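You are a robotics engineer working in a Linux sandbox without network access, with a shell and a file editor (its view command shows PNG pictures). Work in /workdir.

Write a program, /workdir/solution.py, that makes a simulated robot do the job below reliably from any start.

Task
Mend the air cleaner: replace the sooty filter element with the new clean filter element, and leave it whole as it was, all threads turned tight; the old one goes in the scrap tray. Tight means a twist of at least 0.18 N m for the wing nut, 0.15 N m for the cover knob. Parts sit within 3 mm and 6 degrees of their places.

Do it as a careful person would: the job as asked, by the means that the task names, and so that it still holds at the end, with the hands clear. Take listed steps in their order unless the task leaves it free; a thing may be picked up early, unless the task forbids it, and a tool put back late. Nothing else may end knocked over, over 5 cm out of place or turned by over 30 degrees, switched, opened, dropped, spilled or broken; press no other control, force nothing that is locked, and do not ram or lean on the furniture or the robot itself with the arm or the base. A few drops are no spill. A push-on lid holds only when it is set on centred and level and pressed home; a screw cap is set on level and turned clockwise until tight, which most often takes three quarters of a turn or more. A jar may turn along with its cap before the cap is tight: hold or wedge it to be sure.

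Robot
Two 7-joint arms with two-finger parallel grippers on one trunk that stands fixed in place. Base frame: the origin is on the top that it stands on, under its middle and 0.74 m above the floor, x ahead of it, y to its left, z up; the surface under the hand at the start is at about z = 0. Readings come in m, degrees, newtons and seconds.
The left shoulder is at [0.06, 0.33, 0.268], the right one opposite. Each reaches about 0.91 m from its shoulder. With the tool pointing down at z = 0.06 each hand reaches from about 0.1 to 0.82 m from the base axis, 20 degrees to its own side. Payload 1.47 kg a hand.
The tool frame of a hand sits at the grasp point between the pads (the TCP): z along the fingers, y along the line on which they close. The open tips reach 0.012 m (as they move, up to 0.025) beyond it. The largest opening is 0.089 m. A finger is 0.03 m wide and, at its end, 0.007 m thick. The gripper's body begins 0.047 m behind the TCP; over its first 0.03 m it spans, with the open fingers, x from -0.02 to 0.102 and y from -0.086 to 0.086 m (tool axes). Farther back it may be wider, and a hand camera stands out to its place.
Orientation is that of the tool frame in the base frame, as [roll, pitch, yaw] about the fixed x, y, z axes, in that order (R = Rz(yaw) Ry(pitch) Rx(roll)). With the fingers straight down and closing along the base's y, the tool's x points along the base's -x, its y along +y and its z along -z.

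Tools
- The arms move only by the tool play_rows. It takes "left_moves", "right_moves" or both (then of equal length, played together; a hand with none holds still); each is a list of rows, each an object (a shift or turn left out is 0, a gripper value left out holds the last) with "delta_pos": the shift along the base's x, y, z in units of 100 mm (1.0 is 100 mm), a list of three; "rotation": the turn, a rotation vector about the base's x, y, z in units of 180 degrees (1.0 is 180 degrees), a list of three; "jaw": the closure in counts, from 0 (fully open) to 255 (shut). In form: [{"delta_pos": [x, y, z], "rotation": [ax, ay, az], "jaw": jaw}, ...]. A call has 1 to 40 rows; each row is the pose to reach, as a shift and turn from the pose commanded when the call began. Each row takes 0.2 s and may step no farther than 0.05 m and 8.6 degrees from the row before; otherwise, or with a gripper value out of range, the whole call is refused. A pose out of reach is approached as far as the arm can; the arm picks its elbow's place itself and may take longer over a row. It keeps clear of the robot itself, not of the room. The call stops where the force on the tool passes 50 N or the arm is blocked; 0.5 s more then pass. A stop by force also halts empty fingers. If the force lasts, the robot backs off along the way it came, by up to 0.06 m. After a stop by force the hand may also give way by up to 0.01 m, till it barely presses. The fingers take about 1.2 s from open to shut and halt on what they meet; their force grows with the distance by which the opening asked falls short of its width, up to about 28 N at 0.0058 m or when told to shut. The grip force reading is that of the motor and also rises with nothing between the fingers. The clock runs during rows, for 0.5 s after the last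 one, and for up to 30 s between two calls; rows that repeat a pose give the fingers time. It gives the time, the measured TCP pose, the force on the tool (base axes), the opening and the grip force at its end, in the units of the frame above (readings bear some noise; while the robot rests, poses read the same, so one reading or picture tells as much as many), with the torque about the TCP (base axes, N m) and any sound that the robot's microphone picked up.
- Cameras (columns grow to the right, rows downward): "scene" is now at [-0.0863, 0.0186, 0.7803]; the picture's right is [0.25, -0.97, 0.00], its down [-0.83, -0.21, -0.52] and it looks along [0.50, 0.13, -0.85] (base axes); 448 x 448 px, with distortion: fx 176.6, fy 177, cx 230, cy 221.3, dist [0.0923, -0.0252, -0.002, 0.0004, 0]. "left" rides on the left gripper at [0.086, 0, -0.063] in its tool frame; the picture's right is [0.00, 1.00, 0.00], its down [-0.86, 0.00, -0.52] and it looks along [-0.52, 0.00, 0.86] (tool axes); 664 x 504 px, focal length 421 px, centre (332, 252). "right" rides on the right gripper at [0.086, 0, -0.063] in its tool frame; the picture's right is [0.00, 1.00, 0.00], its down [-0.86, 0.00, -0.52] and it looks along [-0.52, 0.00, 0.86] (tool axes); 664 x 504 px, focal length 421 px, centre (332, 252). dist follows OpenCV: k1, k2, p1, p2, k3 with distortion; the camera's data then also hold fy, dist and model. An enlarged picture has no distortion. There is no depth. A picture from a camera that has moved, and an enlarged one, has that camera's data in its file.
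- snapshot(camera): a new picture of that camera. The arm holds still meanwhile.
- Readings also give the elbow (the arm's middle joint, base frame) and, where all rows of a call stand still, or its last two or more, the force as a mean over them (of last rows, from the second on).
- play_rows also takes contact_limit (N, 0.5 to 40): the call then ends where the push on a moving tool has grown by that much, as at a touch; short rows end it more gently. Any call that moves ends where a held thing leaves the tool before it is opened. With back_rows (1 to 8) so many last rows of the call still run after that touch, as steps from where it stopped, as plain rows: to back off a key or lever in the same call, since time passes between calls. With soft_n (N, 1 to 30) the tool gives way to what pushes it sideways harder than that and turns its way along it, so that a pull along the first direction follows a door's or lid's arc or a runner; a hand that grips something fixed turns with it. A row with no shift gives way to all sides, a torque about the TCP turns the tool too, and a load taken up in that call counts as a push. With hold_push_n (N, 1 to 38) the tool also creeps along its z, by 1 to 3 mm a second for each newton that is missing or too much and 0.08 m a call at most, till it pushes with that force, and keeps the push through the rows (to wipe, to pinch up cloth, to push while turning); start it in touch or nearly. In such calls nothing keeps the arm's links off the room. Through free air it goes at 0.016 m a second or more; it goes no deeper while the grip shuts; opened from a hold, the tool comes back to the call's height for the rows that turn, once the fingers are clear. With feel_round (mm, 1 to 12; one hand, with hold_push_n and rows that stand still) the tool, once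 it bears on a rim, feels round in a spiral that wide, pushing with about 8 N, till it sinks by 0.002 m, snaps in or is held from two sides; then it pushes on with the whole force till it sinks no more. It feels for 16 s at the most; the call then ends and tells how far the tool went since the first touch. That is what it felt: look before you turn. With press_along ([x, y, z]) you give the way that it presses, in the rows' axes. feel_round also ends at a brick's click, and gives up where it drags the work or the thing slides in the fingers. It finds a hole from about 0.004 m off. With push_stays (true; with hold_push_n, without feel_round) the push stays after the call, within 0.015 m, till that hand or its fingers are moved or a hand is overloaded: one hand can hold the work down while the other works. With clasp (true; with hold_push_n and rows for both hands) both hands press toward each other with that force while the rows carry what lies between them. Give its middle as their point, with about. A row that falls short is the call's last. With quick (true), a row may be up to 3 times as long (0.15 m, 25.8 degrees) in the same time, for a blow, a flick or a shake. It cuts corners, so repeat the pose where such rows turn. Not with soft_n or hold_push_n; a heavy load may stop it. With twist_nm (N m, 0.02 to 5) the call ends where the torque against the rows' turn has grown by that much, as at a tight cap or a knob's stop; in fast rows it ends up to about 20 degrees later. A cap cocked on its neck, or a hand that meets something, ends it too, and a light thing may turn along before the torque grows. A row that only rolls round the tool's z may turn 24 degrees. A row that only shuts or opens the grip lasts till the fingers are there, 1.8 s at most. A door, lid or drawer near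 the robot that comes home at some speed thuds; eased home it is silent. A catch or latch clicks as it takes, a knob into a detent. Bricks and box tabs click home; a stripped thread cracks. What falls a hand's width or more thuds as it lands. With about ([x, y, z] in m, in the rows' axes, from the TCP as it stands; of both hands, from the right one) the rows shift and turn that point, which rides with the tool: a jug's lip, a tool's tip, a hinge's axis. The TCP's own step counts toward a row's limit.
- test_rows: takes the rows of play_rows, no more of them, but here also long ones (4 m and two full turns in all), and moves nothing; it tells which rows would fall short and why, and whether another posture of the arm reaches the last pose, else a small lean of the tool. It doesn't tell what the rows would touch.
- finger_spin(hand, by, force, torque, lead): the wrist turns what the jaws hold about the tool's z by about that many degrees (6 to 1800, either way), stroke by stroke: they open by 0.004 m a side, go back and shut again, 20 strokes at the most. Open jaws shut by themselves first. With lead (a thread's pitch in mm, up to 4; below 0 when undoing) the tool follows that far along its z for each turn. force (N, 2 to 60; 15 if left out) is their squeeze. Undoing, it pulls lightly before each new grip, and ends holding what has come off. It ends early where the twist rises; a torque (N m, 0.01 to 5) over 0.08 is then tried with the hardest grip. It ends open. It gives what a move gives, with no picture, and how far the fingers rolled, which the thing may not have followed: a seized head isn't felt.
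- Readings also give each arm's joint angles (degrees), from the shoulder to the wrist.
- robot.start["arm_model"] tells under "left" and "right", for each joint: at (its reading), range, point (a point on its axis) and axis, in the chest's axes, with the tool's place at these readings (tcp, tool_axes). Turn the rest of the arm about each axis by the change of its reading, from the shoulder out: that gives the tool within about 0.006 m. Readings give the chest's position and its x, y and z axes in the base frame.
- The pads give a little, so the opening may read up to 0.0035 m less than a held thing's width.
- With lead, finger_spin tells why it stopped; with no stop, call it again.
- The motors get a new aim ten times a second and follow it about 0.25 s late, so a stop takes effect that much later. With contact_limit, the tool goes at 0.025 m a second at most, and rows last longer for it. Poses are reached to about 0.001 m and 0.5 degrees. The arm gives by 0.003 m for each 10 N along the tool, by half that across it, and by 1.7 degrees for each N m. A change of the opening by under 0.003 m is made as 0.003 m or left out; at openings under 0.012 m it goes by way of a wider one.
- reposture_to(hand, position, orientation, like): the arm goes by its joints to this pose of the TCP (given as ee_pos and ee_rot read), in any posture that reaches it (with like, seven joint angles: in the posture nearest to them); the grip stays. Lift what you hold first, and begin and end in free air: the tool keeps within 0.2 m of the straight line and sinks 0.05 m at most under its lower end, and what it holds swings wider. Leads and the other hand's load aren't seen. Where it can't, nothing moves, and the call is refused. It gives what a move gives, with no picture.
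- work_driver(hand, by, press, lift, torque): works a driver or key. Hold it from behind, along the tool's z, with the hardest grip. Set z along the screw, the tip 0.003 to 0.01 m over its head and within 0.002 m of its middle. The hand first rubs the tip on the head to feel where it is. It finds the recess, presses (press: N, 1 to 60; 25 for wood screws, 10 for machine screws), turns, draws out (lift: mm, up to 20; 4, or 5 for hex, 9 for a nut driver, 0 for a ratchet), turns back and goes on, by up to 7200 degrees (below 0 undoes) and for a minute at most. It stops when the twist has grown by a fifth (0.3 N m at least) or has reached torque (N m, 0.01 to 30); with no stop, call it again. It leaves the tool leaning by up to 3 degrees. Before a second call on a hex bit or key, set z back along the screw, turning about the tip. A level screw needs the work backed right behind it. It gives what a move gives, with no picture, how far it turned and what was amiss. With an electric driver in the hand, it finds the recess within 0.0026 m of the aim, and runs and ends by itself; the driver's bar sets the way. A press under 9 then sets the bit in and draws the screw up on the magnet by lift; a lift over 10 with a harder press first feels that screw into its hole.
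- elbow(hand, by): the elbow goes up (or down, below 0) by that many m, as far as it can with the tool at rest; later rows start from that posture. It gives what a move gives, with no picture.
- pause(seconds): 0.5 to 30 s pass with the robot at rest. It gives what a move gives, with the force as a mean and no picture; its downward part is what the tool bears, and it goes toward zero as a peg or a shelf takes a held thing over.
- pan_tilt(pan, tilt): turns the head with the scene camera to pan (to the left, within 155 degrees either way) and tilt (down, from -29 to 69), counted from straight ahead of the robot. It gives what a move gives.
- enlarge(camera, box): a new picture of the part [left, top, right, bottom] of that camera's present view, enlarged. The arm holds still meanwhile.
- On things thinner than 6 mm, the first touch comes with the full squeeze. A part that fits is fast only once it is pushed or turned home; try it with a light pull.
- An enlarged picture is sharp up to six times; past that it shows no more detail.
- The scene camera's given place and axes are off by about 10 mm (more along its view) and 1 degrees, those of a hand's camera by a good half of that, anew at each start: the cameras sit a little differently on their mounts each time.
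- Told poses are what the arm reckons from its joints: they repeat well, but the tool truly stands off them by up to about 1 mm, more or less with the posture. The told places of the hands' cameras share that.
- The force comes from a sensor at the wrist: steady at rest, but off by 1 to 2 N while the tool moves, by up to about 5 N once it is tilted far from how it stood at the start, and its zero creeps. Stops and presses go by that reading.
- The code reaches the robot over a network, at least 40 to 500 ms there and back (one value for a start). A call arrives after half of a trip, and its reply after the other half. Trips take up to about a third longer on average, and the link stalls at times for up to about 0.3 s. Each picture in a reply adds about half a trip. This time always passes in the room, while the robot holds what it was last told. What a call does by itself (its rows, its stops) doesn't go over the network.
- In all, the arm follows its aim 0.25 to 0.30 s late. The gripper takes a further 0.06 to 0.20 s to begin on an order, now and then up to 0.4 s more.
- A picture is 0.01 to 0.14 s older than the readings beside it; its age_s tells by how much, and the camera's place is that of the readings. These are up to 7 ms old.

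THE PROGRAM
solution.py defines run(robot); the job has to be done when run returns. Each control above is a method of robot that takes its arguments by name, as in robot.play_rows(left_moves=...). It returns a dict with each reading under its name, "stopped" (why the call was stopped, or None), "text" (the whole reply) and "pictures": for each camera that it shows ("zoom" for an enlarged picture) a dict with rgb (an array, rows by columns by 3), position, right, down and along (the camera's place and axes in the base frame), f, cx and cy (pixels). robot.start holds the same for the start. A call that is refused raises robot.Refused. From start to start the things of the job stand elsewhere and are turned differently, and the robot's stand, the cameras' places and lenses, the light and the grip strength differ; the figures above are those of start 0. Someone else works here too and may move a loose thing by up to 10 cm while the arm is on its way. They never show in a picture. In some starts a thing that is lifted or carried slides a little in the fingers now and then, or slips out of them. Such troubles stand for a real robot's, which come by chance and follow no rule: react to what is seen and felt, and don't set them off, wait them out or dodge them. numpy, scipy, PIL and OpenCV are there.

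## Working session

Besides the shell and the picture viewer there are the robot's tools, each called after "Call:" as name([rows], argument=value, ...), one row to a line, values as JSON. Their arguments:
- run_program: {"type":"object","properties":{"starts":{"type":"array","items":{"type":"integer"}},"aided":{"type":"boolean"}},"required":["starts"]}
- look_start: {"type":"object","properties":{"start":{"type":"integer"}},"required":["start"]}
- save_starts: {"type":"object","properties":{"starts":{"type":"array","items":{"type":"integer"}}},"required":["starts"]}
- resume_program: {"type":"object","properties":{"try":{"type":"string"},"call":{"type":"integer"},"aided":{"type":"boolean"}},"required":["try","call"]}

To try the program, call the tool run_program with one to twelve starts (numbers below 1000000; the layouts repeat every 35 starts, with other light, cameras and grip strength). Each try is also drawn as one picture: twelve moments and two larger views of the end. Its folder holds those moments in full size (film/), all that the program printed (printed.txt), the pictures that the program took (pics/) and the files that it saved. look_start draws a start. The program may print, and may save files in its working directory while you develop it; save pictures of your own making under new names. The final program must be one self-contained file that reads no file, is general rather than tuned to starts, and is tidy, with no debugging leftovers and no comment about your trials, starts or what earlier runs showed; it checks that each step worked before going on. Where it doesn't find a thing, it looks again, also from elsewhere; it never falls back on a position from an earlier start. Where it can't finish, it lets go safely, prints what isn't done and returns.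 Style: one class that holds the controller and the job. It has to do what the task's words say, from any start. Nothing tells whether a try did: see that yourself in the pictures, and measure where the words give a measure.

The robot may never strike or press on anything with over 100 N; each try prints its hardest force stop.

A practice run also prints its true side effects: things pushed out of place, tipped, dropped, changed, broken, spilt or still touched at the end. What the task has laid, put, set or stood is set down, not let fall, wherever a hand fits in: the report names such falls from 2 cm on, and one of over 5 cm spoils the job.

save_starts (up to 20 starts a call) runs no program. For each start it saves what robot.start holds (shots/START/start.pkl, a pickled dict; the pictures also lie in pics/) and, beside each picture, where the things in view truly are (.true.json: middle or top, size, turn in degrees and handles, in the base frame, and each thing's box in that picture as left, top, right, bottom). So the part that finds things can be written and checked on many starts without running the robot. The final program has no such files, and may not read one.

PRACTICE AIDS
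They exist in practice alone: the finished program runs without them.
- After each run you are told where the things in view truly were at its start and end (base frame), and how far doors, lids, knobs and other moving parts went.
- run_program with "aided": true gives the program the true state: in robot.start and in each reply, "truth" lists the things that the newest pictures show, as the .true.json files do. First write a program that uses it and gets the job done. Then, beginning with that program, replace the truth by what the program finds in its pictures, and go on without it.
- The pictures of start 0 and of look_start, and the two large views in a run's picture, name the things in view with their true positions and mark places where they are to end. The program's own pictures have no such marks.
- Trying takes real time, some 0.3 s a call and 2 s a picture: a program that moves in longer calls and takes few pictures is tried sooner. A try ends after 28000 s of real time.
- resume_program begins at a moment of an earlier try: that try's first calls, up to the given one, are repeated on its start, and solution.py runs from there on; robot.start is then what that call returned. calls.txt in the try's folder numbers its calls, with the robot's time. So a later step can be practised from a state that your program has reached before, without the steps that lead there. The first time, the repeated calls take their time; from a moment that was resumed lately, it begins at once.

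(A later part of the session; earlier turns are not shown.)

```bash
cd /workdir; cat src/00_head.py src/05_parts.py src/10_init.py src/80_job.py src/90_run.py
```

```text
"""Mend the air cleaner: take it apart, swap the filter element and build it up again.

Lengths are in metres and angles in degrees, joint angles in radians. A "station" is a pose of a
hand: x, y, z, yaw, lean (about the line on which the jaws close) and roll; with neither lean nor
roll it points straight down.
"""
import contextlib
import itertools
import re
from collections import Counter, namedtuple

import cv2
import numpy as np
from scipy.optimize import least_squares
from scipy.spatial.transform import Rotation

SIDE = {"left": 1, "right": -1}
OPEN = 0.0888
SAFE_Z = 0.37
AMPLE = 0.025
SCANT = 0.002
BATCH = 2000
FLIP = np.diag([1.0, -1.0, -1.0, 1.0])
# A way to take a part: the tool's pose in the part's frame, the part's breadth there, the opening
# of the jaws, and how much it is disliked.
Grip = namedtuple("Grip", "pose span opening price")

# The right arm with its forearm folded down, as rows of balls: link, first and last centre as
# seen from the shoulder, radius, count. The left arm is its mirror image.
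ARM_BALLS = (
    (0, (0, 0, -0.19), (0, 0, -0.11), 0.063, 3),
    (0, (0, 0, -0.235), (0, 0, -0.235), 0.075, 1),
    (0, (-0.065, 0, -0.235), (-0.065, 0, -0.235), 0.04, 1),
    (1, (0, 0, -0.07), (0, -0.01, 0), 0.064, 3),
    (2, (0, 0.08, -0.005), (0, 0.08, 0.095), 0.061, 3),
    (2, (0, 0.035, 0.12), (0, 0, 0.16), 0.052, 2),
    (3, (0, 0, 0.22), (0.0525, 0, 0.293), 0.054, 3),
    (4, (0.0525, -0.07, 0.293), (0.125, -0.065, 0.205), 0.05, 3),
    (4, (0.13, -0.02, 0.19), (0.13, 0, 0.14), 0.048, 2),
    (5, (0.13, 0, 0.09), (0.13, -0.06, 0.015), 0.04, 3),
    (5, (0.13, -0.055, -0.0495), (0.13, -0.055, -0.0495), 0.044, 1),
    (6, (0.13, 0.005, -0.0495), (0.206, 0, -0.04), 0.046, 3),
    (6, (0.206, 0, -0.085), (0.206, 0, -0.125), 0.043, 2),
)
# The gripper's body and camera in the tool frame: centre and radius.
HAND_BALLS = (
    (0, 0.025, -0.075, 0.032), (0, -0.025, -0.075, 0.032), (0, 0.02, -0.12, 0.039),
    (0, -0.02, -0.12, 0.039), (0.094, 0, -0.08, 0.021), (0.06, 0, -0.11, 0.015),
    (-0.038, 0, -0.1, 0.025),
)
# The camera mast as rounded boxes: centre, half sizes, rounding, lean about y.
MAST = (
    ((0, 0, 0.03), (0, 0, 0.03), 0.053, 0), ((-0.027, 0, 0.092), (0.09, 0.021, 0.003), 0.008, 0),
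    ((-0.088, 0, 0.395), (0, 0, 0.31), 0.024, -14.7), ((-0.15, 0, 0.81), (0, 0, 0.02), 0.1, 0),
)
# The joint angles that are preferred, and the price per radian of straying from each.
WORKING = np.radians([0, -10, 0, 115, 0, 70, 0]), np.array([0, 0, 0.5, 0, 0.5, 0, 0.25])
RESTING = np.radians([-135, 14, 100, 85, 0, 100, 0]), np.array([6, 12, 0, 0, 0, 0, 0.25])

# What the things look like, each in a frame under its middle with x along its length.
#   size:    length, breadth and height
#   boxes:   rounded boxes that the arms keep clear of, where the size alone is too coarse
#   solids:  bodies lofted through level oval rings (height, half length, half breadth,
#            squareness); some have a hole, six lobes, ragged edges or a pose of their own
#   colours: ovals on which a colour is expected: colour, height, half length, half breadth,
#            squareness and optionally a shift along y
#   score:   how well the colours have to match
#   period:  the turn after which it looks the same
# and how the loose ones are handled.
#   seat:    height of its foot on the cleaner
#   grip:    height of the grasp point over its foot
#   deeper:  how much lower that is when it is taken off the table
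#   span:    its breadth between the jaws, which open to "opening" for it
#   soft:    whether the jaws have to stop short so as not to crush it
#   yaws:    the turns of the hand, against the part's own, with which it can be taken
#   slack:   how far off its middle it may be taken
#   play:    how far it can turn between the shut jaws
#   lies:    the rolls, besides upright and upside down, in which it can come to rest
#   twist:   the torque, in N m, to which its thread is tightened
ELEMENT = {
    "size": (0.1, 0.052, 0.048),
    "solids": ({"rings": ((0, 0.0497, 0.0262, 2.7), (0.004, 0.0497, 0.0262, 2.7))},
               {"rings": ((0.004, 0.042, 0.018, 2.7), (0.044, 0.042, 0.018, 2.7)), "ragged": True},
               {"rings": ((0.0439, 0.0437, 0.0202, 2.7), (0.0486, 0.0424, 0.0187, 2.7)),
                "hole": (0.0299, 0.0109, 2.7)}),
    "colours": (("dark", 0.047, 0.04, 0.016, 2.7), ("dark", 0.004, 0.045, 0.021, 2.7),
                ("around", 0.0, 0.06, 0.036, 2.7), ("around", 0.047, 0.054, 0.03, 2.7)),
    "score": 0.44, "period": 180, "lies": (99,),
    "seat": 0.078, "grip": 0.056, "span": 0.04, "opening": 0.058, "yaws": (0, 180), "slack": 0.031}
WING = ((-0.0018, 0.0078, 0.0046, 3), (0.0018, 0.0078, 0.0046, 3))
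PARTS = {
    "cleaner": {
        "size": (0.17, 0.11, 0.187),
        "boxes": (((0, 0, 0.003), (0.085, 0.055, 0.003), 0.0, 0),
                  ((0, 0, 0.04), (0.05, 0.025, 0.033), 0.015, 0),
                  ((0, 0, 0.12), (0, 0, 0.052), 0.006, 0)),
        "solids": ({"rings": ((0.0055, 0.0847, 0.0548, 60),)},
                   *({"rings": ((0.0092, 0.0042, 0.0042, 2),), "at": (x, y)}
                     for x in (0.0727, -0.0727) for y in (0.0428, -0.0428)),
                   {"rings": ((0.0764, 0.0639, 0.04, 2.7),)},
                   {"rings": ((0.0846, 0.0639, 0.04, 2.7),), "hole": (0.062, 0.0381, 2.7)},
                   {"rings": ((0.078, 0.0289, 0.0104, 2.7), (0.0847, 0.0265, 0.0082, 2.7))}),
        "colours": (("red", 0.09, 0.052, 0.028, 2.7), ("red", 0.125, 0.052, 0.028, 2.7),
                    ("red", 0.16, 0.022, 0.022, 2), ("base", 0.005, 0.077, 0.048, 9),
                    ("around", 0.0, 0.098, 0.068, 9)),
        "score": 0.3, "period": 180},
    "leaflet": {
        "size": (0.42, 0.193, 0.265),
        "boxes": (((0, -0.025, 0.132), (0.21, 0.001, 0.15), 0.015, -28),
                  ((0, 0, 0), (0.21, 0.097, 0.003), 0.005, 0),
                  ((0, 0.02, 0.07), (0.13, 0.05, 0.07), 0.005, 0)),
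        "solids": ({"rings": ((0, 0.21, 0.15, 60),), "at": (0, -0.025, 0.1325, 0, 0, 62)},),
        "colours": (("paper", 0.002, 0.195, 0.085, 9), ("paper", 0.09, 0.195, 0.001, 9, -0.048),
                    ("paper", 0.18, 0.195, 0.001, 9, 0.0), ("paper", 0.25, 0.195, 0.001, 9, 0.038),
                    ("around", 0.0, 0.235, 0.12, 9)),
        "score": 0.42, "period": 360},
    "next bench": {"size": (0.6, 0.2, 0.27)},
    "tray": {
        "size": (0.16, 0.12, 0.026),
        "boxes": (*(((x, 0, 0.013), (0.001, 0.06, 0.013), 0.0, 0) for x in (0.079, -0.079)),
                  *(((0, y, 0.013), (0.08, 0.001, 0.013), 0.0, 0) for y in (0.059, -0.059))),
        "solids": ({"rings": ((0.002, 0.08, 0.06, 60), (0.026, 0.08, 0.06, 60))},),
        "colours": (("pale", 0.004, 0.06, 0.04, 9), ("pale", 0.02, 0.068, 0.048, 9),
                    ("pale", 0.01, 0.03, 0.02, 2), ("around", 0.0, 0.093, 0.073, 9),
                    ("around", 0.026, 0.093, 0.073, 9)),
        "score": 0.55, "period": 180},
    "new element": ELEMENT,
    "old element": ELEMENT,
    "sleeve": {
        "size": (0.104, 0.056, 0.041),
        "solids": ({"rings": ((0, 0.052, 0.028, 2.7),), "hole": (0.0463, 0.0224, 2.7)},
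                   {"rings": ((0, 0.052, 0.028, 2.7), (0.041, 0.052, 0.028, 2.7)),
                    "hole": (0.0463, 0.0224, 2.7), "ragged": True},
                   {"rings": ((0.041, 0.052, 0.028, 2.7),), "hole": (0.0446, 0.0207, 2.7)}),
        "colours": (("foam", 0.025, 0.048, 0.024, 2.7), ("green", 0.04, 0.048, 0.024, 2.7),
                    ("green", 0.01, 0.048, 0.024, 2.7), ("around", 0.0, 0.064, 0.04, 2.7),
                    ("around", 0.04, 0.062, 0.038, 2.7)),
        "score": 0.42, "period": 180, "lies": (90,), "soft": True, "deeper": 0.013,
        "seat": 0.082, "grip": 0.049, "span": 0.056, "opening": 0.075, "yaws": (0, 180)},
    "plate": {
        "size": (0.1, 0.052, 0.013),
        "solids": ({"rings": ((0, 0.05, 0.026, 2.7),)},
                   {"rings": ((-0.0002, 0.004, 0.004, 2),)},
                   {"rings": ((0.0037, 0.05, 0.026, 2.7),)},
                   {"rings": ((0.0037, 0.012, 0.012, 2), (0.013, 0.012, 0.012, 2))}),
        "colours": (("pale", 0.004, 0.044, 0.021, 2.7), ("dark", 0.01, 0.008, 0.008, 2),
                    ("around", 0.0, 0.06, 0.036, 2.7)),
        "score": 0.45, "period": 180, "lies": (), "play": 20,
        "seat": 0.126, "grip": 0.0305, "span": 0.024, "opening": 0.04, "yaws": range(0, 360, 45)},
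    "nut": {
        "size": (0.04, 0.017, 0.02),
        "solids": ({"rings": ((0, 0.0083, 0.0083, 2), (0.0122, 0.007, 0.007, 2)),
                    "hole": (0.0042, 0.0042, 2)},
                   {"rings": WING, "at": (0.0132, 0, 0.0118, 0, -50, 90)},
                   {"rings": WING, "at": (-0.0132, 0, 0.0118, 180, -50, 90)}),
        "colours": (("steel", 0.012, 0.0056, 0.0056, 2), ("steel", 0.014, 0.016, 0.0005, 2),
                    ("around", 0.0, 0.028, 0.02, 2)),
        "score": 0.4, "period": 180, "lies": (96,), "twist": 0.27, "play": 25,
        "seat": 0.139, "grip": 0.028, "span": 0.016, "opening": 0.05, "yaws": (0, 180)},
    "cover": {
        "size": (0.12, 0.072, 0.089),
        "boxes": (((0, 0, 0.03), (0.042, 0.018, 0.015), 0.02, 0),
                  ((0, 0, 0.06), (0.012, 0.012, 0.016), 0.015, 0)),
        "solids": ({"rings": ((0, 0.0596, 0.0357, 2.7), (0.0532, 0.0596, 0.0357, 2.7),
                              (0.0663, 0.0271, 0.0271, 2), (0.086, 0.0262, 0.0262, 2),
                              (0.089, 0.0246, 0.0246, 2))},),
        "colours": (("red", 0.012, 0.052, 0.028, 2.7), ("red", 0.047, 0.052, 0.028, 2.7),
                    ("red", 0.082, 0.022, 0.022, 2), ("around", 0.0, 0.072, 0.048, 2.7)),
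        "score": 0.45, "period": 180, "lies": (90,), "play": 20,
        "seat": 0.078, "grip": 0.092, "span": 0.053, "opening": 0.075, "yaws": range(0, 360, 45)},
    "knob": {
        "size": (0.034, 0.031, 0.02),
        "solids": ({"rings": ((0, 0.008, 0.008, 2),), "hole": (0.003, 0.003, 2)},
                   {"rings": ((0.001, 0.008, 0.008, 2), (0.0077, 0.008, 0.008, 2)), "ragged": True},
                   {"rings": ((0.0077, 0.016, 0.016, 2), (0.0179, 0.016, 0.016, 2),
                              (0.0201, 0.0141, 0.0141, 2)), "lobes": 0.065},),
        "colours": (("dark", 0.018, 0.012, 0.012, 2), ("dark", 0.01, 0.012, 0.012, 2),
                    ("around", 0.014, 0.025, 0.025, 2)),
        "score": 0.45, "period": 60, "lies": (49, 90), "twist": 0.24,
        "seat": 0.167, "grip": 0.0275, "span": 0.0305, "opening": 0.046, "yaws": range(0, 360, 60)},
}
# Stations of the left hand for resting, standing by and surveying; the right hand's mirror them.
RESTS = ((0.34, 0.64, 0.46, 25), (0.34, 0.64, 0.46, 60))
STANDBY = ((0.38, 0.4, 0.46, 10), (0.45, 0.25, 0.46, -10), (0.3, 0.55, 0.46, 40),
           (0.2, 0.02, 0.44, -60), (0.18, 0.62, 0.44, 60))
OUTLOOKS = (((0.52, 0.14, 0.48, 10), (0.17, 0.0, 0.48, 90)),
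            ((0.25, 0.14, 0.48, 0), (0.05, 0.62, 0.46, 90)),
            ((0.4, 0.3, 0.48, 90), (0.35, 0.2, 0.48, -90)))
UPRIGHT = (0,)
LEANS = (0, 20, -20, 40, -40, 60, -60)
STEEPEST = 62
TOPPLED = 12
ALOFT = 0.05
# The lines along which the jaws may close on a fallen part: yaw and roll in the part's frame.
JAW_LINES = (*((yaw, 0) for yaw in range(0, 180, 30)), (0, 90))
UP = np.array([0, 0, 1, 0, 0, 0])
HALF_TURN = np.array([0, 0, 0, 180, 0, 0])
PADS = 0.018
RETREAT = 0.06
DETOUR = 7
# Ways to bring the old element down on the tray's floor: x, y, yaw and tilt.
IN_TRAY = (*((0, 0, yaw, tilt) for yaw in (0, 25, -25, 50, -50) for tilt in (0, 12, -12)),
           *((x, y, 0, 0) for x in (0.018, -0.018) for y in (0.016, -0.016)))
TRAY_FLOOR = 0.004
WORK_AREA = (-0.5, -0.8, 0.8, 0.8)
CELL = 0.01
STUD_TOP = 0.175
CLEAR_Z = 0.212
OVER_STUD = 0.135
LEAD = 0.0008
AS_FOUND = ("old element", "sleeve", "plate", "nut", "cover", "knob")
AS_LEFT = ("new element", *AS_FOUND[1:])
SURE = 0.4
# How far the cleaner may be off before and after a camera has been calibrated.
COARSE = (0.025, 0.025, 0.014, 16, 1.5, 1.5)
FINE = (0.004, 0.004, 0.003, 1, 0.6, 0.6)


class AirCleanerJob:
    """Controller for both arms, and the job that it does with them."""

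    class Slipped(Exception):
        """A load has left the jaws."""

    def __init__(self, robot):
        self.robot = robot
        self.state = dict(robot.start)
        self.random = np.random.default_rng(0)
        self.aim = {hand: self.tool(hand) for hand in SIDE}
        self.arms = {}                      # kinematic model of each arm
        self.lenses = {}                    # where each camera is told to sit on its hand
        self.mounts = {}                    # how it truly sits, as seen from there
        self.sightings = {}                 # what each camera has seen of the cleaner
        self.wood = {}                      # the table's colour in each camera
        self.shapes = {}                    # edges and solids of the parts
        self.bare = None                    # map of the bare table
        self.brink = None                   # map of how easily a dropped part would leave it
        self.things = {}                    # poses of what stands on the table
        self.stack = {name: self.frame(z=PARTS[name]["seat"]) for name in AS_FOUND}
        self.loads = dict.fromkeys(SIDE)    # what each hand holds: name and pose in the tool frame
        self.spans = dict.fromkeys(SIDE)    # how broad that is between the jaws
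        self.grasps = {}                    # the turn of the hand with which a part came off
        self.rests = {}                     # the posture in which each arm last rested
        self.undone = ["old element", *AS_LEFT]
        for hand in SIDE:
            self.build_arm(hand)


    # ------------------------------------------------------------------ the job

    def effort_to_scrap(self, hand):
        paths = self.drop_paths(self.grip("old element").pose, self.tray_poses())
        return self.effort(hand, paths, ELEMENT["opening"], ("tray",))

    def choose_hand(self):
        """The arm that has the easier work at the cleaner and can do the most without help."""
        costs = {}
        for hand in SIDE:
            costs[hand] = sum(min(self.effort_to_take(hand, name), 200) for name in ("nut", "sleeve"))
            costs[hand] += min(self.effort_to_take(hand, "new element"), DETOUR)
            costs[hand] += min(self.effort_to_scrap(hand), DETOUR)
            costs[hand] += 2 * max(0, 10 - len(self.spots([hand], "cover")))
        return min(costs, key=costs.get)

    def choose_taker(self, name, hand, setbacks, detour=DETOUR):
        """Which hand is to take a part that this one needs, and how it may lean; None if no hand
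        can get at it. Any way but this hand's, upright, has the price of a detour."""
        efforts = {}
        for way in itertools.product((hand, self.other(hand)),
                                     [UPRIGHT] if name in self.stack else [UPRIGHT, LEANS]):
            taker, leans = way
            extra = detour + (taker not in self.mounts) + 2 * (leans == LEANS) if efforts else 0
            extra += 0.7 * DETOUR * setbacks[way]
            if extra < min(efforts.values(), default=np.inf):
                efforts[way] = self.effort_to_take(taker, name, leans) + extra
        return min(efforts, key=efforts.get) if min(efforts.values()) < np.inf else None

    def make_room(self, name, hand):
        """Get a part that no hand can take into the open: move a loose neighbour, or else drag it."""
        gaps = {other: np.linalg.norm(pose[:2, 3] - self.things[name][:2, 3]) - PARTS[other]["size"][0] / 2
                for other, pose in self.things.items() if other in AS_LEFT and other != name}
        for other in sorted(gaps, key=gaps.get):
            if gaps[other] < 0.06 + PARTS[name]["size"][0] / 2 and self.choose_taker(other, hand, Counter()):
                self.shun(self.things[other])
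                self.transfer(other, hand, self.set_aside)
                return
        self.drag(name)

    def pick_up(self, name, hand, way, setbacks):
        """Take a part in the chosen way, or look at it closely if there is none. If that has been
        in vain, make room."""
        stuck = setbacks.total() == 4 if way else setbacks[None]
        if stuck and name in self.things and self.lowest(name, self.things[name]) < ALOFT:
            self.make_room(name, hand)
        elif way:
            self.take_turn(way[0])
            if self.take(way[0], name, way[1]):
                return
            self.shun(self.place_of(name))
        elif name in self.things:
            self.find(hand, name, missed=False)
        setbacks[way] += 1
        if setbacks.total() > 8:
            raise RuntimeError(f"the {name} could not be taken")

    def transfer(self, name, hand, deliver=None):
        """Have a hand take a part and deliver it, or just see to it that it could. The other hand
        passes on what is out of its reach, and takes over if it keeps failing."""
        setbacks, failures = Counter(), 0
        for _ in range(24):
            try:
                if not self.holder():
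                    way = self.choose_taker(name, hand, setbacks, DETOUR * (3 if failures else 1))
                    if way == (hand, UPRIGHT) and not deliver and not self.fallen(self.place_of(name)):
                        return
                    self.pick_up(name, hand, way, setbacks)
                if deliver and self.loads[hand] and deliver(hand):
                    return
                if self.holder():
                    failures += 1
                    hand = hand if failures % 4 else self.other(hand)
                    if not (deliver and self.loads[hand]) or failures % 4 == 2:
                        self.set_aside(self.holder(), hand)
                        setbacks.clear()
            except self.Slipped:
                self.find_slipped(self.holder())
        raise RuntimeError(f"the {name} could not be moved to its place")

    def mend(self):
        """Take the cleaner apart, scrap the old element and build it up again with the new one."""
        self.survey()
        for hand in SIDE:
            self.rest(hand)
        hand = self.choose_hand()
        for name in reversed(AS_FOUND[1:]):
            self.transfer(name, hand, self.set_aside)
        self.transfer("new element", hand)
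        efforts = {arm: self.effort_to_scrap(arm) + DETOUR * (arm != hand) for arm in SIDE}
        self.transfer("old element", min(efforts, key=efforts.get), self.scrap)
        self.undone.remove("old element")
        for name in AS_LEFT:
            self.transfer(name, hand, self.fit)
            self.undone.remove(name)
        for hand in SIDE:
            self.rest(hand)
        print("The air cleaner is mended, and the old element is in the scrap tray.")

    def give_up(self, reason):
        """Say what isn't done, set down whatever is held and take the hands away."""
        print(f"Not finished: {reason}. Not put in place: {', '.join(self.undone) or 'nothing'}.")
        for hand in SIDE:
                if self.loads[hand]:
                    self.set_aside(hand)
            with contextlib.suppress(self.robot.Refused, self.Slipped):
                if self.loads[hand]:
                    height = self.station(hand)[2]
                    self.move_to_height(hand, 0.02, step=0.005, contact_limit=4)
                    self.let_go(hand, self.spans[hand] + 0.016, height)
                self.rest(hand)


def run(robot):
    job = AirCleanerJob(robot)
    try:
        job.mend()
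    except Exception as trouble:
        job.give_up(trouble)
```

```bash
cd /workdir; cat src/50_fallen.py
```

```text
    # ------------------------------------------------------------------ lost and fallen parts

    def fallen(self, pose):
        return self.tilt_of(pose) > TOPPLED

    def lowest(self, name, pose):
        return self.apply(pose, self.shape(name)[2])[:, 2].min()

    def find_slipped(self, hand):
        """Open the jaws that have lost their load, and look for it."""
        name, held = self.loads[hand]
        self.aim[hand] = self.tool(hand)
        self.things[name] = self.upright(self.aim[hand] @ held)
        self.let_go(hand, self.spans[hand] + 0.016, self.station(hand)[2] + 0.04)
        self.find(hand, name)

    def find(self, hand, name, missed=True):
        """Look for a thing: where it was, unless it has been missed there, then round about, then
        all over the table. It is likelier to lie near its last place, and where the table was bare."""
        last = self.place_of(name)
        self.forget(name)
        if not missed and last[2, 3] < ALOFT and self.inspect(hand, name, self.upright(last)):
            return
        x, y = last[:2, 3]
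        views, area = [], (x - 0.3, y - 0.3, x + 0.3, y + 0.3)
        odds = 0.7 + 0.3 * self.ramp(self.leeway(name) + PARTS[name]["size"][0] / 2, 0, 0.015)
        odds *= 1 - 0.25 * self.ramp(self.distances(last), 0.1, 0.5)
        off_stud = np.inf if name == "tray" else np.linalg.norm(self.things["cleaner"][:2, 3] - (x, y))
        if off_stud < 0.01 and self.inspect(hand, name, self.seat_of(name, 0)):
            return
        for stage in range(2 + len(OUTLOOKS) * (not self.holder())):
            if stage < 2:
                self.take_turn(hand)
                views += self.look_from_above(hand, last, 0.26 + 0.12 * stage, views)
            else:
                views += self.outlooks(OUTLOOKS[stage - 2])
                area = WORK_AREA
            for enough in (0.9, 0.4) if stage else (0.9,):
                pose, score = self.search(name, views, area, odds=odds)
                if score > enough * PARTS[name]["score"]:
                    if name == "tray":
                        self.things[name] = pose
                    if name == "tray" or self.inspect(hand, name, pose):
                        return
                    odds *= self.distances(pose) > 0.04
            if 0.01 <= off_stud < 0.12 and not stage and self.inspect(hand, name, self.seat_of(name, 0)):
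                return
        raise RuntimeError(f"the {name} is not to be found")

    def inspect(self, hand, name, place):
        """Look closely at a place from two sides and note how a part lies there; tell whether it
        is there at all."""
        height = max(0.09 + 0.7 * PARTS[name]["size"][0], 0.25 * (place[2, 3] > ALOFT))
        for looker in (hand, self.other(hand)):
            self.take_turn(looker)
            if views := self.look_from_above(looker, place, height, []):
                break
        else:
            return False
        views += self.look_from_above(looker, place, height, views)
        pose, merit = self.make_out(name, views, place)
        if merit < SURE:
            return False
        if not self.fallen(pose) and np.linalg.norm(pose[:2, 3] - self.things["cleaner"][:2, 3]) < 0.006:
            self.note_mounted(name, pose)
        else:
            self.things[name] = pose if self.fallen(pose) else self.upright(pose, pose[2, 3])
        return True

    def guesses(self, name, views, place):
        """Poses in which a part may lie near a place, each with the frame in which it is to be
        fitted, the reach of that fit, and how likely it is."""
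        part = PARTS[name]
        turn, height = 120 if "twist" in part else 12, part["size"][2]
        for pose, likely in ((place, 1.4), (place @ self.frame(z=height, roll=180), 1.2)):
            yield pose, pose, (0.011, 0.011, 0.005, min(turn, part["period"] / 2), 0, 0), likely
        for roll in (0, 180, *part["lies"]):
            for pose in self.outline_fits(name, views, place, roll)[:2]:
                base = self.frame(*self.apply(pose, (0, 0, height / 2)), self.yaw_of(pose))
                yield pose, base, (0.005, 0.005, 0.003, turn, 0, 6), 1.2
        for pose in self.outline_fits(name, views, place):
            yield pose, pose, (0.003, 0.003, 0.003, min(turn, 30), 8, 8), 1.0
        if place[2, 3] > ALOFT and "twist" not in part:
            for heading, tilt in itertools.product(range(0, 360, 90), (15, 40)):
                hooked = self.upright(place, STUD_TOP) @ self.frame(yaw=heading, pitch=tilt)
                yield (hooked @ self.frame(z=-height / 2, yaw=-heading), hooked,
                       (0.015, 0.01, 0.012, 6, 13, 0), 1.0)

    def weigh(self, name, views, place, guess, base, reach, likely):
        """Fit a guess. Returns its weight, which is greatest if it explains many edges without
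        sinking into the table, its merit and its pose."""
        (around, ignore), lie = self.surroundings(name, guess), np.linalg.inv(base) @ guess
        base, merit = self.measure(views, [(name, lie)], base, reach, around, ignore)
        pose = base @ lie
        near = np.linalg.norm(pose[:2, 3] - place[:2, 3]) < 0.04 + PARTS[name]["size"][0] / 2
        if not near or not self.coloured_like(name, views, pose):
            return 0.0, 0.0, place
        edges = sum(len(self.shown_edges(view, self.free_range(view, ignore), [(name, lie)],
                                         base, around)[0]) for view in views)
        return likely * edges * merit ** 3 * self.ramp(self.lowest(name, pose), -0.009, -0.002), merit, pose

    def make_out(self, name, views, place):
        """The pose of a part that may lie anyhow near a place, and its merit."""
        fits = [self.weigh(name, views, place, *guess) for guess in self.guesses(name, views, place)]
        for _ in range(2):
            pose = max(fits, key=lambda fit: fit[0])[2]
            fits.append(self.weigh(name, views, place, pose, pose, (0.003, 0.003, 0.003, 5, 12, 12), 1.0))
        _, merit, pose = max(fits, key=lambda fit: fit[0])
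        return self.frame(z=max(0, -self.lowest(name, pose))) @ pose, merit

    @staticmethod
    def patches(view, name):
        """How far each pixel is from the colours of a part, and the slope of that distance."""
        if name not in view:
            colours = {ring[0] for ring in PARTS[name]["colours"]} - {"around"}
            own = (sum(view["colours"][colour] for colour in colours) > 0.5).astype(np.uint8)
            own = cv2.morphologyEx(own, cv2.MORPH_CLOSE, np.ones((9, 9), np.uint8))
            gaps = cv2.distanceTransform(1 - own, cv2.DIST_L2, 5)
            view[name] = np.dstack([gaps, *np.gradient(gaps)[::-1]])
        return view[name]

    def coloured_like(self, name, views, pose):
        """Whether the views show a part's colours at this pose. Only the new element is yellow."""
        cloud, (around, ignore) = self.apply(pose, self.shape(name)[2]), self.surroundings(name, pose)
        samples = []
        for view in views:
            pixels = self.project(view, cloud[None])
            seen = self.in_sight(view, self.free_range(view, ignore), cloud[None], pixels)
            seen &= ~self.hidden(cloud, self.eye(view)[:3, 3], around)
            maps = np.dstack([self.patches(view, name)[..., 0] < 3, view["colours"]["yellow"],
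                              view["colours"][PARTS[name]["colours"][0][0]]]).astype(np.float32)
            samples.extend(cv2.remap(maps, pixels, None, cv2.INTER_LINEAR)[seen])
        if len(samples) < 0.35 * len(views) * len(cloud):
            return False
        own, yellow, main = np.mean(samples, axis=0)
        clean = yellow > 0.13 and PARTS[name] is ELEMENT
        return own > 0.8 and main > 0.25 and clean == (name == "new element")

    def surroundings(self, name, pose):
        """For a thing on top of the cleaner, the exact shapes to use there, and whose boxes not to."""
        return (self.mounted(), ("cleaner",)) if self.lowest(name, pose) > ALOFT else ([], ())

    def outline_fits(self, name, views, place, roll=None):
        """A few unlike poses in which a part fits inside the patches of its colours. Each comes
        of a random pose near the place, pushed into the patches and out of the table. With a
        roll, the part rests on the table that way and can only slide."""
        cloud, size, count = self.shape(name)[2], PARTS[name]["size"][0], 240 if roll is None else 50
        middle = cloud.mean(axis=0)
        points = cloud[self.random.choice(len(cloud), 150)] - middle
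        turns = Rotation.from_quat(self.random.normal(size=(count, 4)))
        centres = self.apply(place, middle + self.random.normal(size=(count, 3)) * (size / 6 + 0.005))
        free, depths = np.ones(6), [self.free_range(view) for view in views]
        if roll is not None:
            turns = Rotation.from_euler("ZX", self.random.uniform((0, roll), (360, roll), (count, 2)), True)
            centres[:, 2] = place[2, 3] - (turns.as_matrix()[:, 2] @ (cloud - middle).T).min(axis=1)
            free = np.array([1, 1, 0, 0, 0, 1])
        for _ in range(30):
            arms = points @ turns.as_matrix().transpose(0, 2, 1)
            world = arms + centres[:, None]
            sunk = world[..., 2] < 0
            misses, ways, inside = [-world[..., 2] * sunk], [sunk[..., None] * [0, 0, -1]], 0
            for view, depth in zip(views, depths):
                eye, pixels = self.eye(view), self.project(view, world)
                seen = self.in_sight(view, depth, world, pixels)
                found = cv2.remap(self.patches(view, name), pixels, None, cv2.INTER_LINEAR) * seen[..., None]
                local = (world - eye[:3, 3]) @ eye[:3, :3]
                forward = -np.sum(found[..., 1:] * local[..., :2], axis=-1) / local[..., 2]
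                misses.append(found[..., 0] * local[..., 2] / view["focal"][0])
                ways.append(np.dstack([found[..., 1:], forward]) @ eye[:3, :3].T)
                inside += seen.mean(axis=1) / len(views)
            misses = np.hstack(misses)
            rows = np.hstack([np.dstack([way, np.cross(arms, way) * 3 / size]) for way in ways]) * free
            gram = rows.transpose(0, 2, 1) @ rows + 0.7 * np.eye(6)
            steps = -1.3 * np.linalg.solve(gram, rows.transpose(0, 2, 1) @ misses[..., None])[..., 0]
            centres += steps[:, :3]
            turns = Rotation.from_rotvec(steps[:, 3:] * 3 / size) * turns
        scores = 0.2 * inside - np.minimum(misses / (0.03 * size), 1).sum(axis=1) / len(points)
        axes, poses = turns.as_matrix(), []
        while len(poses) < 5 and np.isfinite(scores.max()):
            best = scores.argmax()
            poses.append(self.frame(*centres[best], *turns[best].as_euler("ZYX", degrees=True))
                         @ self.frame(*-middle))
            scores[axes[:, :, 2] @ axes[best, :, 2] > 0.9] = -np.inf
        return poses

    def drag(self, name):
        """Press lightly on a part that can't be gripped where it lies, and slide it into the open."""
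        pose = self.things.pop(name)
        leeway, cloud = self.leeway(name), self.apply(pose, self.shape(name)[2])
        self.things[name], top = pose, cloud.mean(axis=0)
        apart = np.linalg.norm(cloud[:, :2] - top[:2], axis=1)
        top[2] = cloud[apart < apart.min() + 0.012, 2].max()
        pulls = [0.08 * self.frame(yaw=yaw)[:3, 0] for yaw in range(0, 360, 20)]
        pull = max(pulls, key=lambda pull: self.at(leeway - 0.05 * self.brink,
                                                   [top + pull / 2, top + pull]).sum())
        tips = [self.station_at(self.tool_frame((*top, yaw, lean)) @ self.frame(z=-self.tip_reach(0)))
                for yaw, lean in itertools.product(range(0, 360, 30), (0, -20, 20, -40))]
        shifts = np.array([0, 0, 1, 1])[:, None] * np.append(pull, np.zeros(3))
        paths = np.array(tips)[:, None] + shifts + np.array([0.05, 0.01, 0.01, 0.05])[:, None] * UP
        hand = min(SIDE, key=lambda hand: self.effort(hand, paths, 0.0, (name,)))
        self.take_turn(hand)
        self.set_jaws(hand, 0.0)
        k = self.approach(hand, paths, ignore=(name,), prices=np.abs(paths[:, 0, 4]) / 12)
        if k is None:
            return
        self.move_to_height(hand, max(tips[k][2] - 0.01, 0.028), step=0.003, contact_limit=3)
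        here = self.station(hand)
        self.play(hand, self.line(here, here + shifts[-1], 0.008), hold_push_n=4, press_along=[0, 0, -1])
        self.move_to_height(hand, here[2] + 0.05)
        self.set_jaws(hand, PARTS[name]["opening"])
        self.things[name] = self.frame(*pull) @ pose
        self.find(hand, name)

    def headroom(self, name, grip, span, downs, steepest=STEEPEST):
        """For each direction in a part's frame that might point down, how far the hand, shut or
        opened a little, stays over the part's lowest point."""
        balls = np.vstack([self.hand_balls(width) for width in (span, span + 0.016)])
        radii = balls[:, 3] + 0.015 * (balls[:, 2] < -0.05)
        room = ((downs @ self.shape(name)[2].T).max(axis=1)
                - (downs @ self.apply(grip, balls[:, :3]).T + radii).max(axis=1))
        return np.where(downs @ grip[:3, 2] > np.cos(np.radians(steepest)), room, -1)

    def rightest(self, name, grip, span):
        """The most upright pose in which a hand with this grip can rest a part on the table."""
        tilts, headings = np.radians(np.mgrid[0:181:6, 0:360:15]).reshape(2, -1)
        axes = np.stack([np.cos(headings), np.sin(headings), 0 * headings], axis=1)
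        turns = Rotation.from_rotvec(axes * tilts[:, None]).as_matrix()
        room = self.headroom(name, grip, span, -turns[:, 2])
        pose = np.eye(4)
        pose[:3, :3] = turns[np.argmin(tilts - room + 1e3 * np.maximum(0, -0.003 - room))]
        cloud = self.apply(pose, self.shape(name)[2])
        return self.frame(*-cloud[:, :2].mean(axis=0), -cloud[:, 2].min()) @ pose

    def pinches(self, name, pose):
        """The grips with which a fallen part can be taken, priced by how well they right it."""
        cloud, down, grips = self.shape(name)[2], -pose[2, :3], []
        steepest = STEEPEST / 2 if ALOFT < self.lowest(name, pose) < 0.12 else STEEPEST
        for (yaw, roll), lean in itertools.product(JAW_LINES, range(0, 360, 15)):
            facing = self.frame(*cloud.mean(axis=0), yaw, 0, roll) @ self.frame(pitch=lean)
            if facing[:3, 2] @ down < np.cos(np.radians(steepest)):
                continue
            for place, span, price in self.pinch_places(self.apply(np.linalg.inv(facing), cloud)):
                ways = [facing @ self.frame(*place, side) for side in (0, 180)]
                ways = [way for way in ways if self.headroom(name, way, span, down[None])[0] > 0.0015]
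                for way in ways:
                    tilt = self.tilt_of(self.rightest(name, way, span))
                    tips_back = tilt > 87 and not PARTS[name]["lies"]
                    grips.append(Grip(way, span, span + 0.016, price + tilt / 5 + 15 * tips_back
                                      + self.tilt_of(pose @ way @ FLIP) / 30))
                if ways:
                    break
        grips.sort(key=lambda grip: grip.price)
        return grips[:48]

    @staticmethod
    def pinch_places(cloud):
        """Where jaws that close along y and point along z get a firm hold of a cloud of points:
        the grasp point, the span and a price, best first."""
        squares = np.round(cloud[:, ::2] / 0.002).astype(int) + 50
        faces = np.full((2, 100, 100), -1, np.float32)
        for face, side in zip(faces, (1, -1)):
            np.maximum.at(face, tuple(squares.T), side * cloud[:, 1])

        def most(values, across, behind, ahead):
            window = np.ones((2 * across + 1, behind + ahead + 1), np.uint8)
            return cv2.dilate(values, window, anchor=(behind, across))

        high, low = (most(face, 9, 30, 5) for face in faces)
        firm = most(most(faces[0], 1, 1, 1) + most(faces[1], 1, 1, 1), 4, 8, 0)
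        x, z = (np.mgrid[0:100, 0:100] - 50) * 0.002
        prices = 1500 * np.maximum(0, high + low - firm - 0.001) + 100 * np.hypot(x, z)
        fits = (high + low < OPEN - 0.016) & (high + low > 0.002) & (z - PADS - 0.04 < cloud[:, 2].min())
        order = [k for k in np.argsort(prices, axis=None)[:400] if fits.flat[k] and prices.flat[k] < 12]
        return [((x.flat[k], (high - low).flat[k] / 2, z.flat[k] - PADS), float((high + low).flat[k]),
                 prices.flat[k]) for k in order]
```

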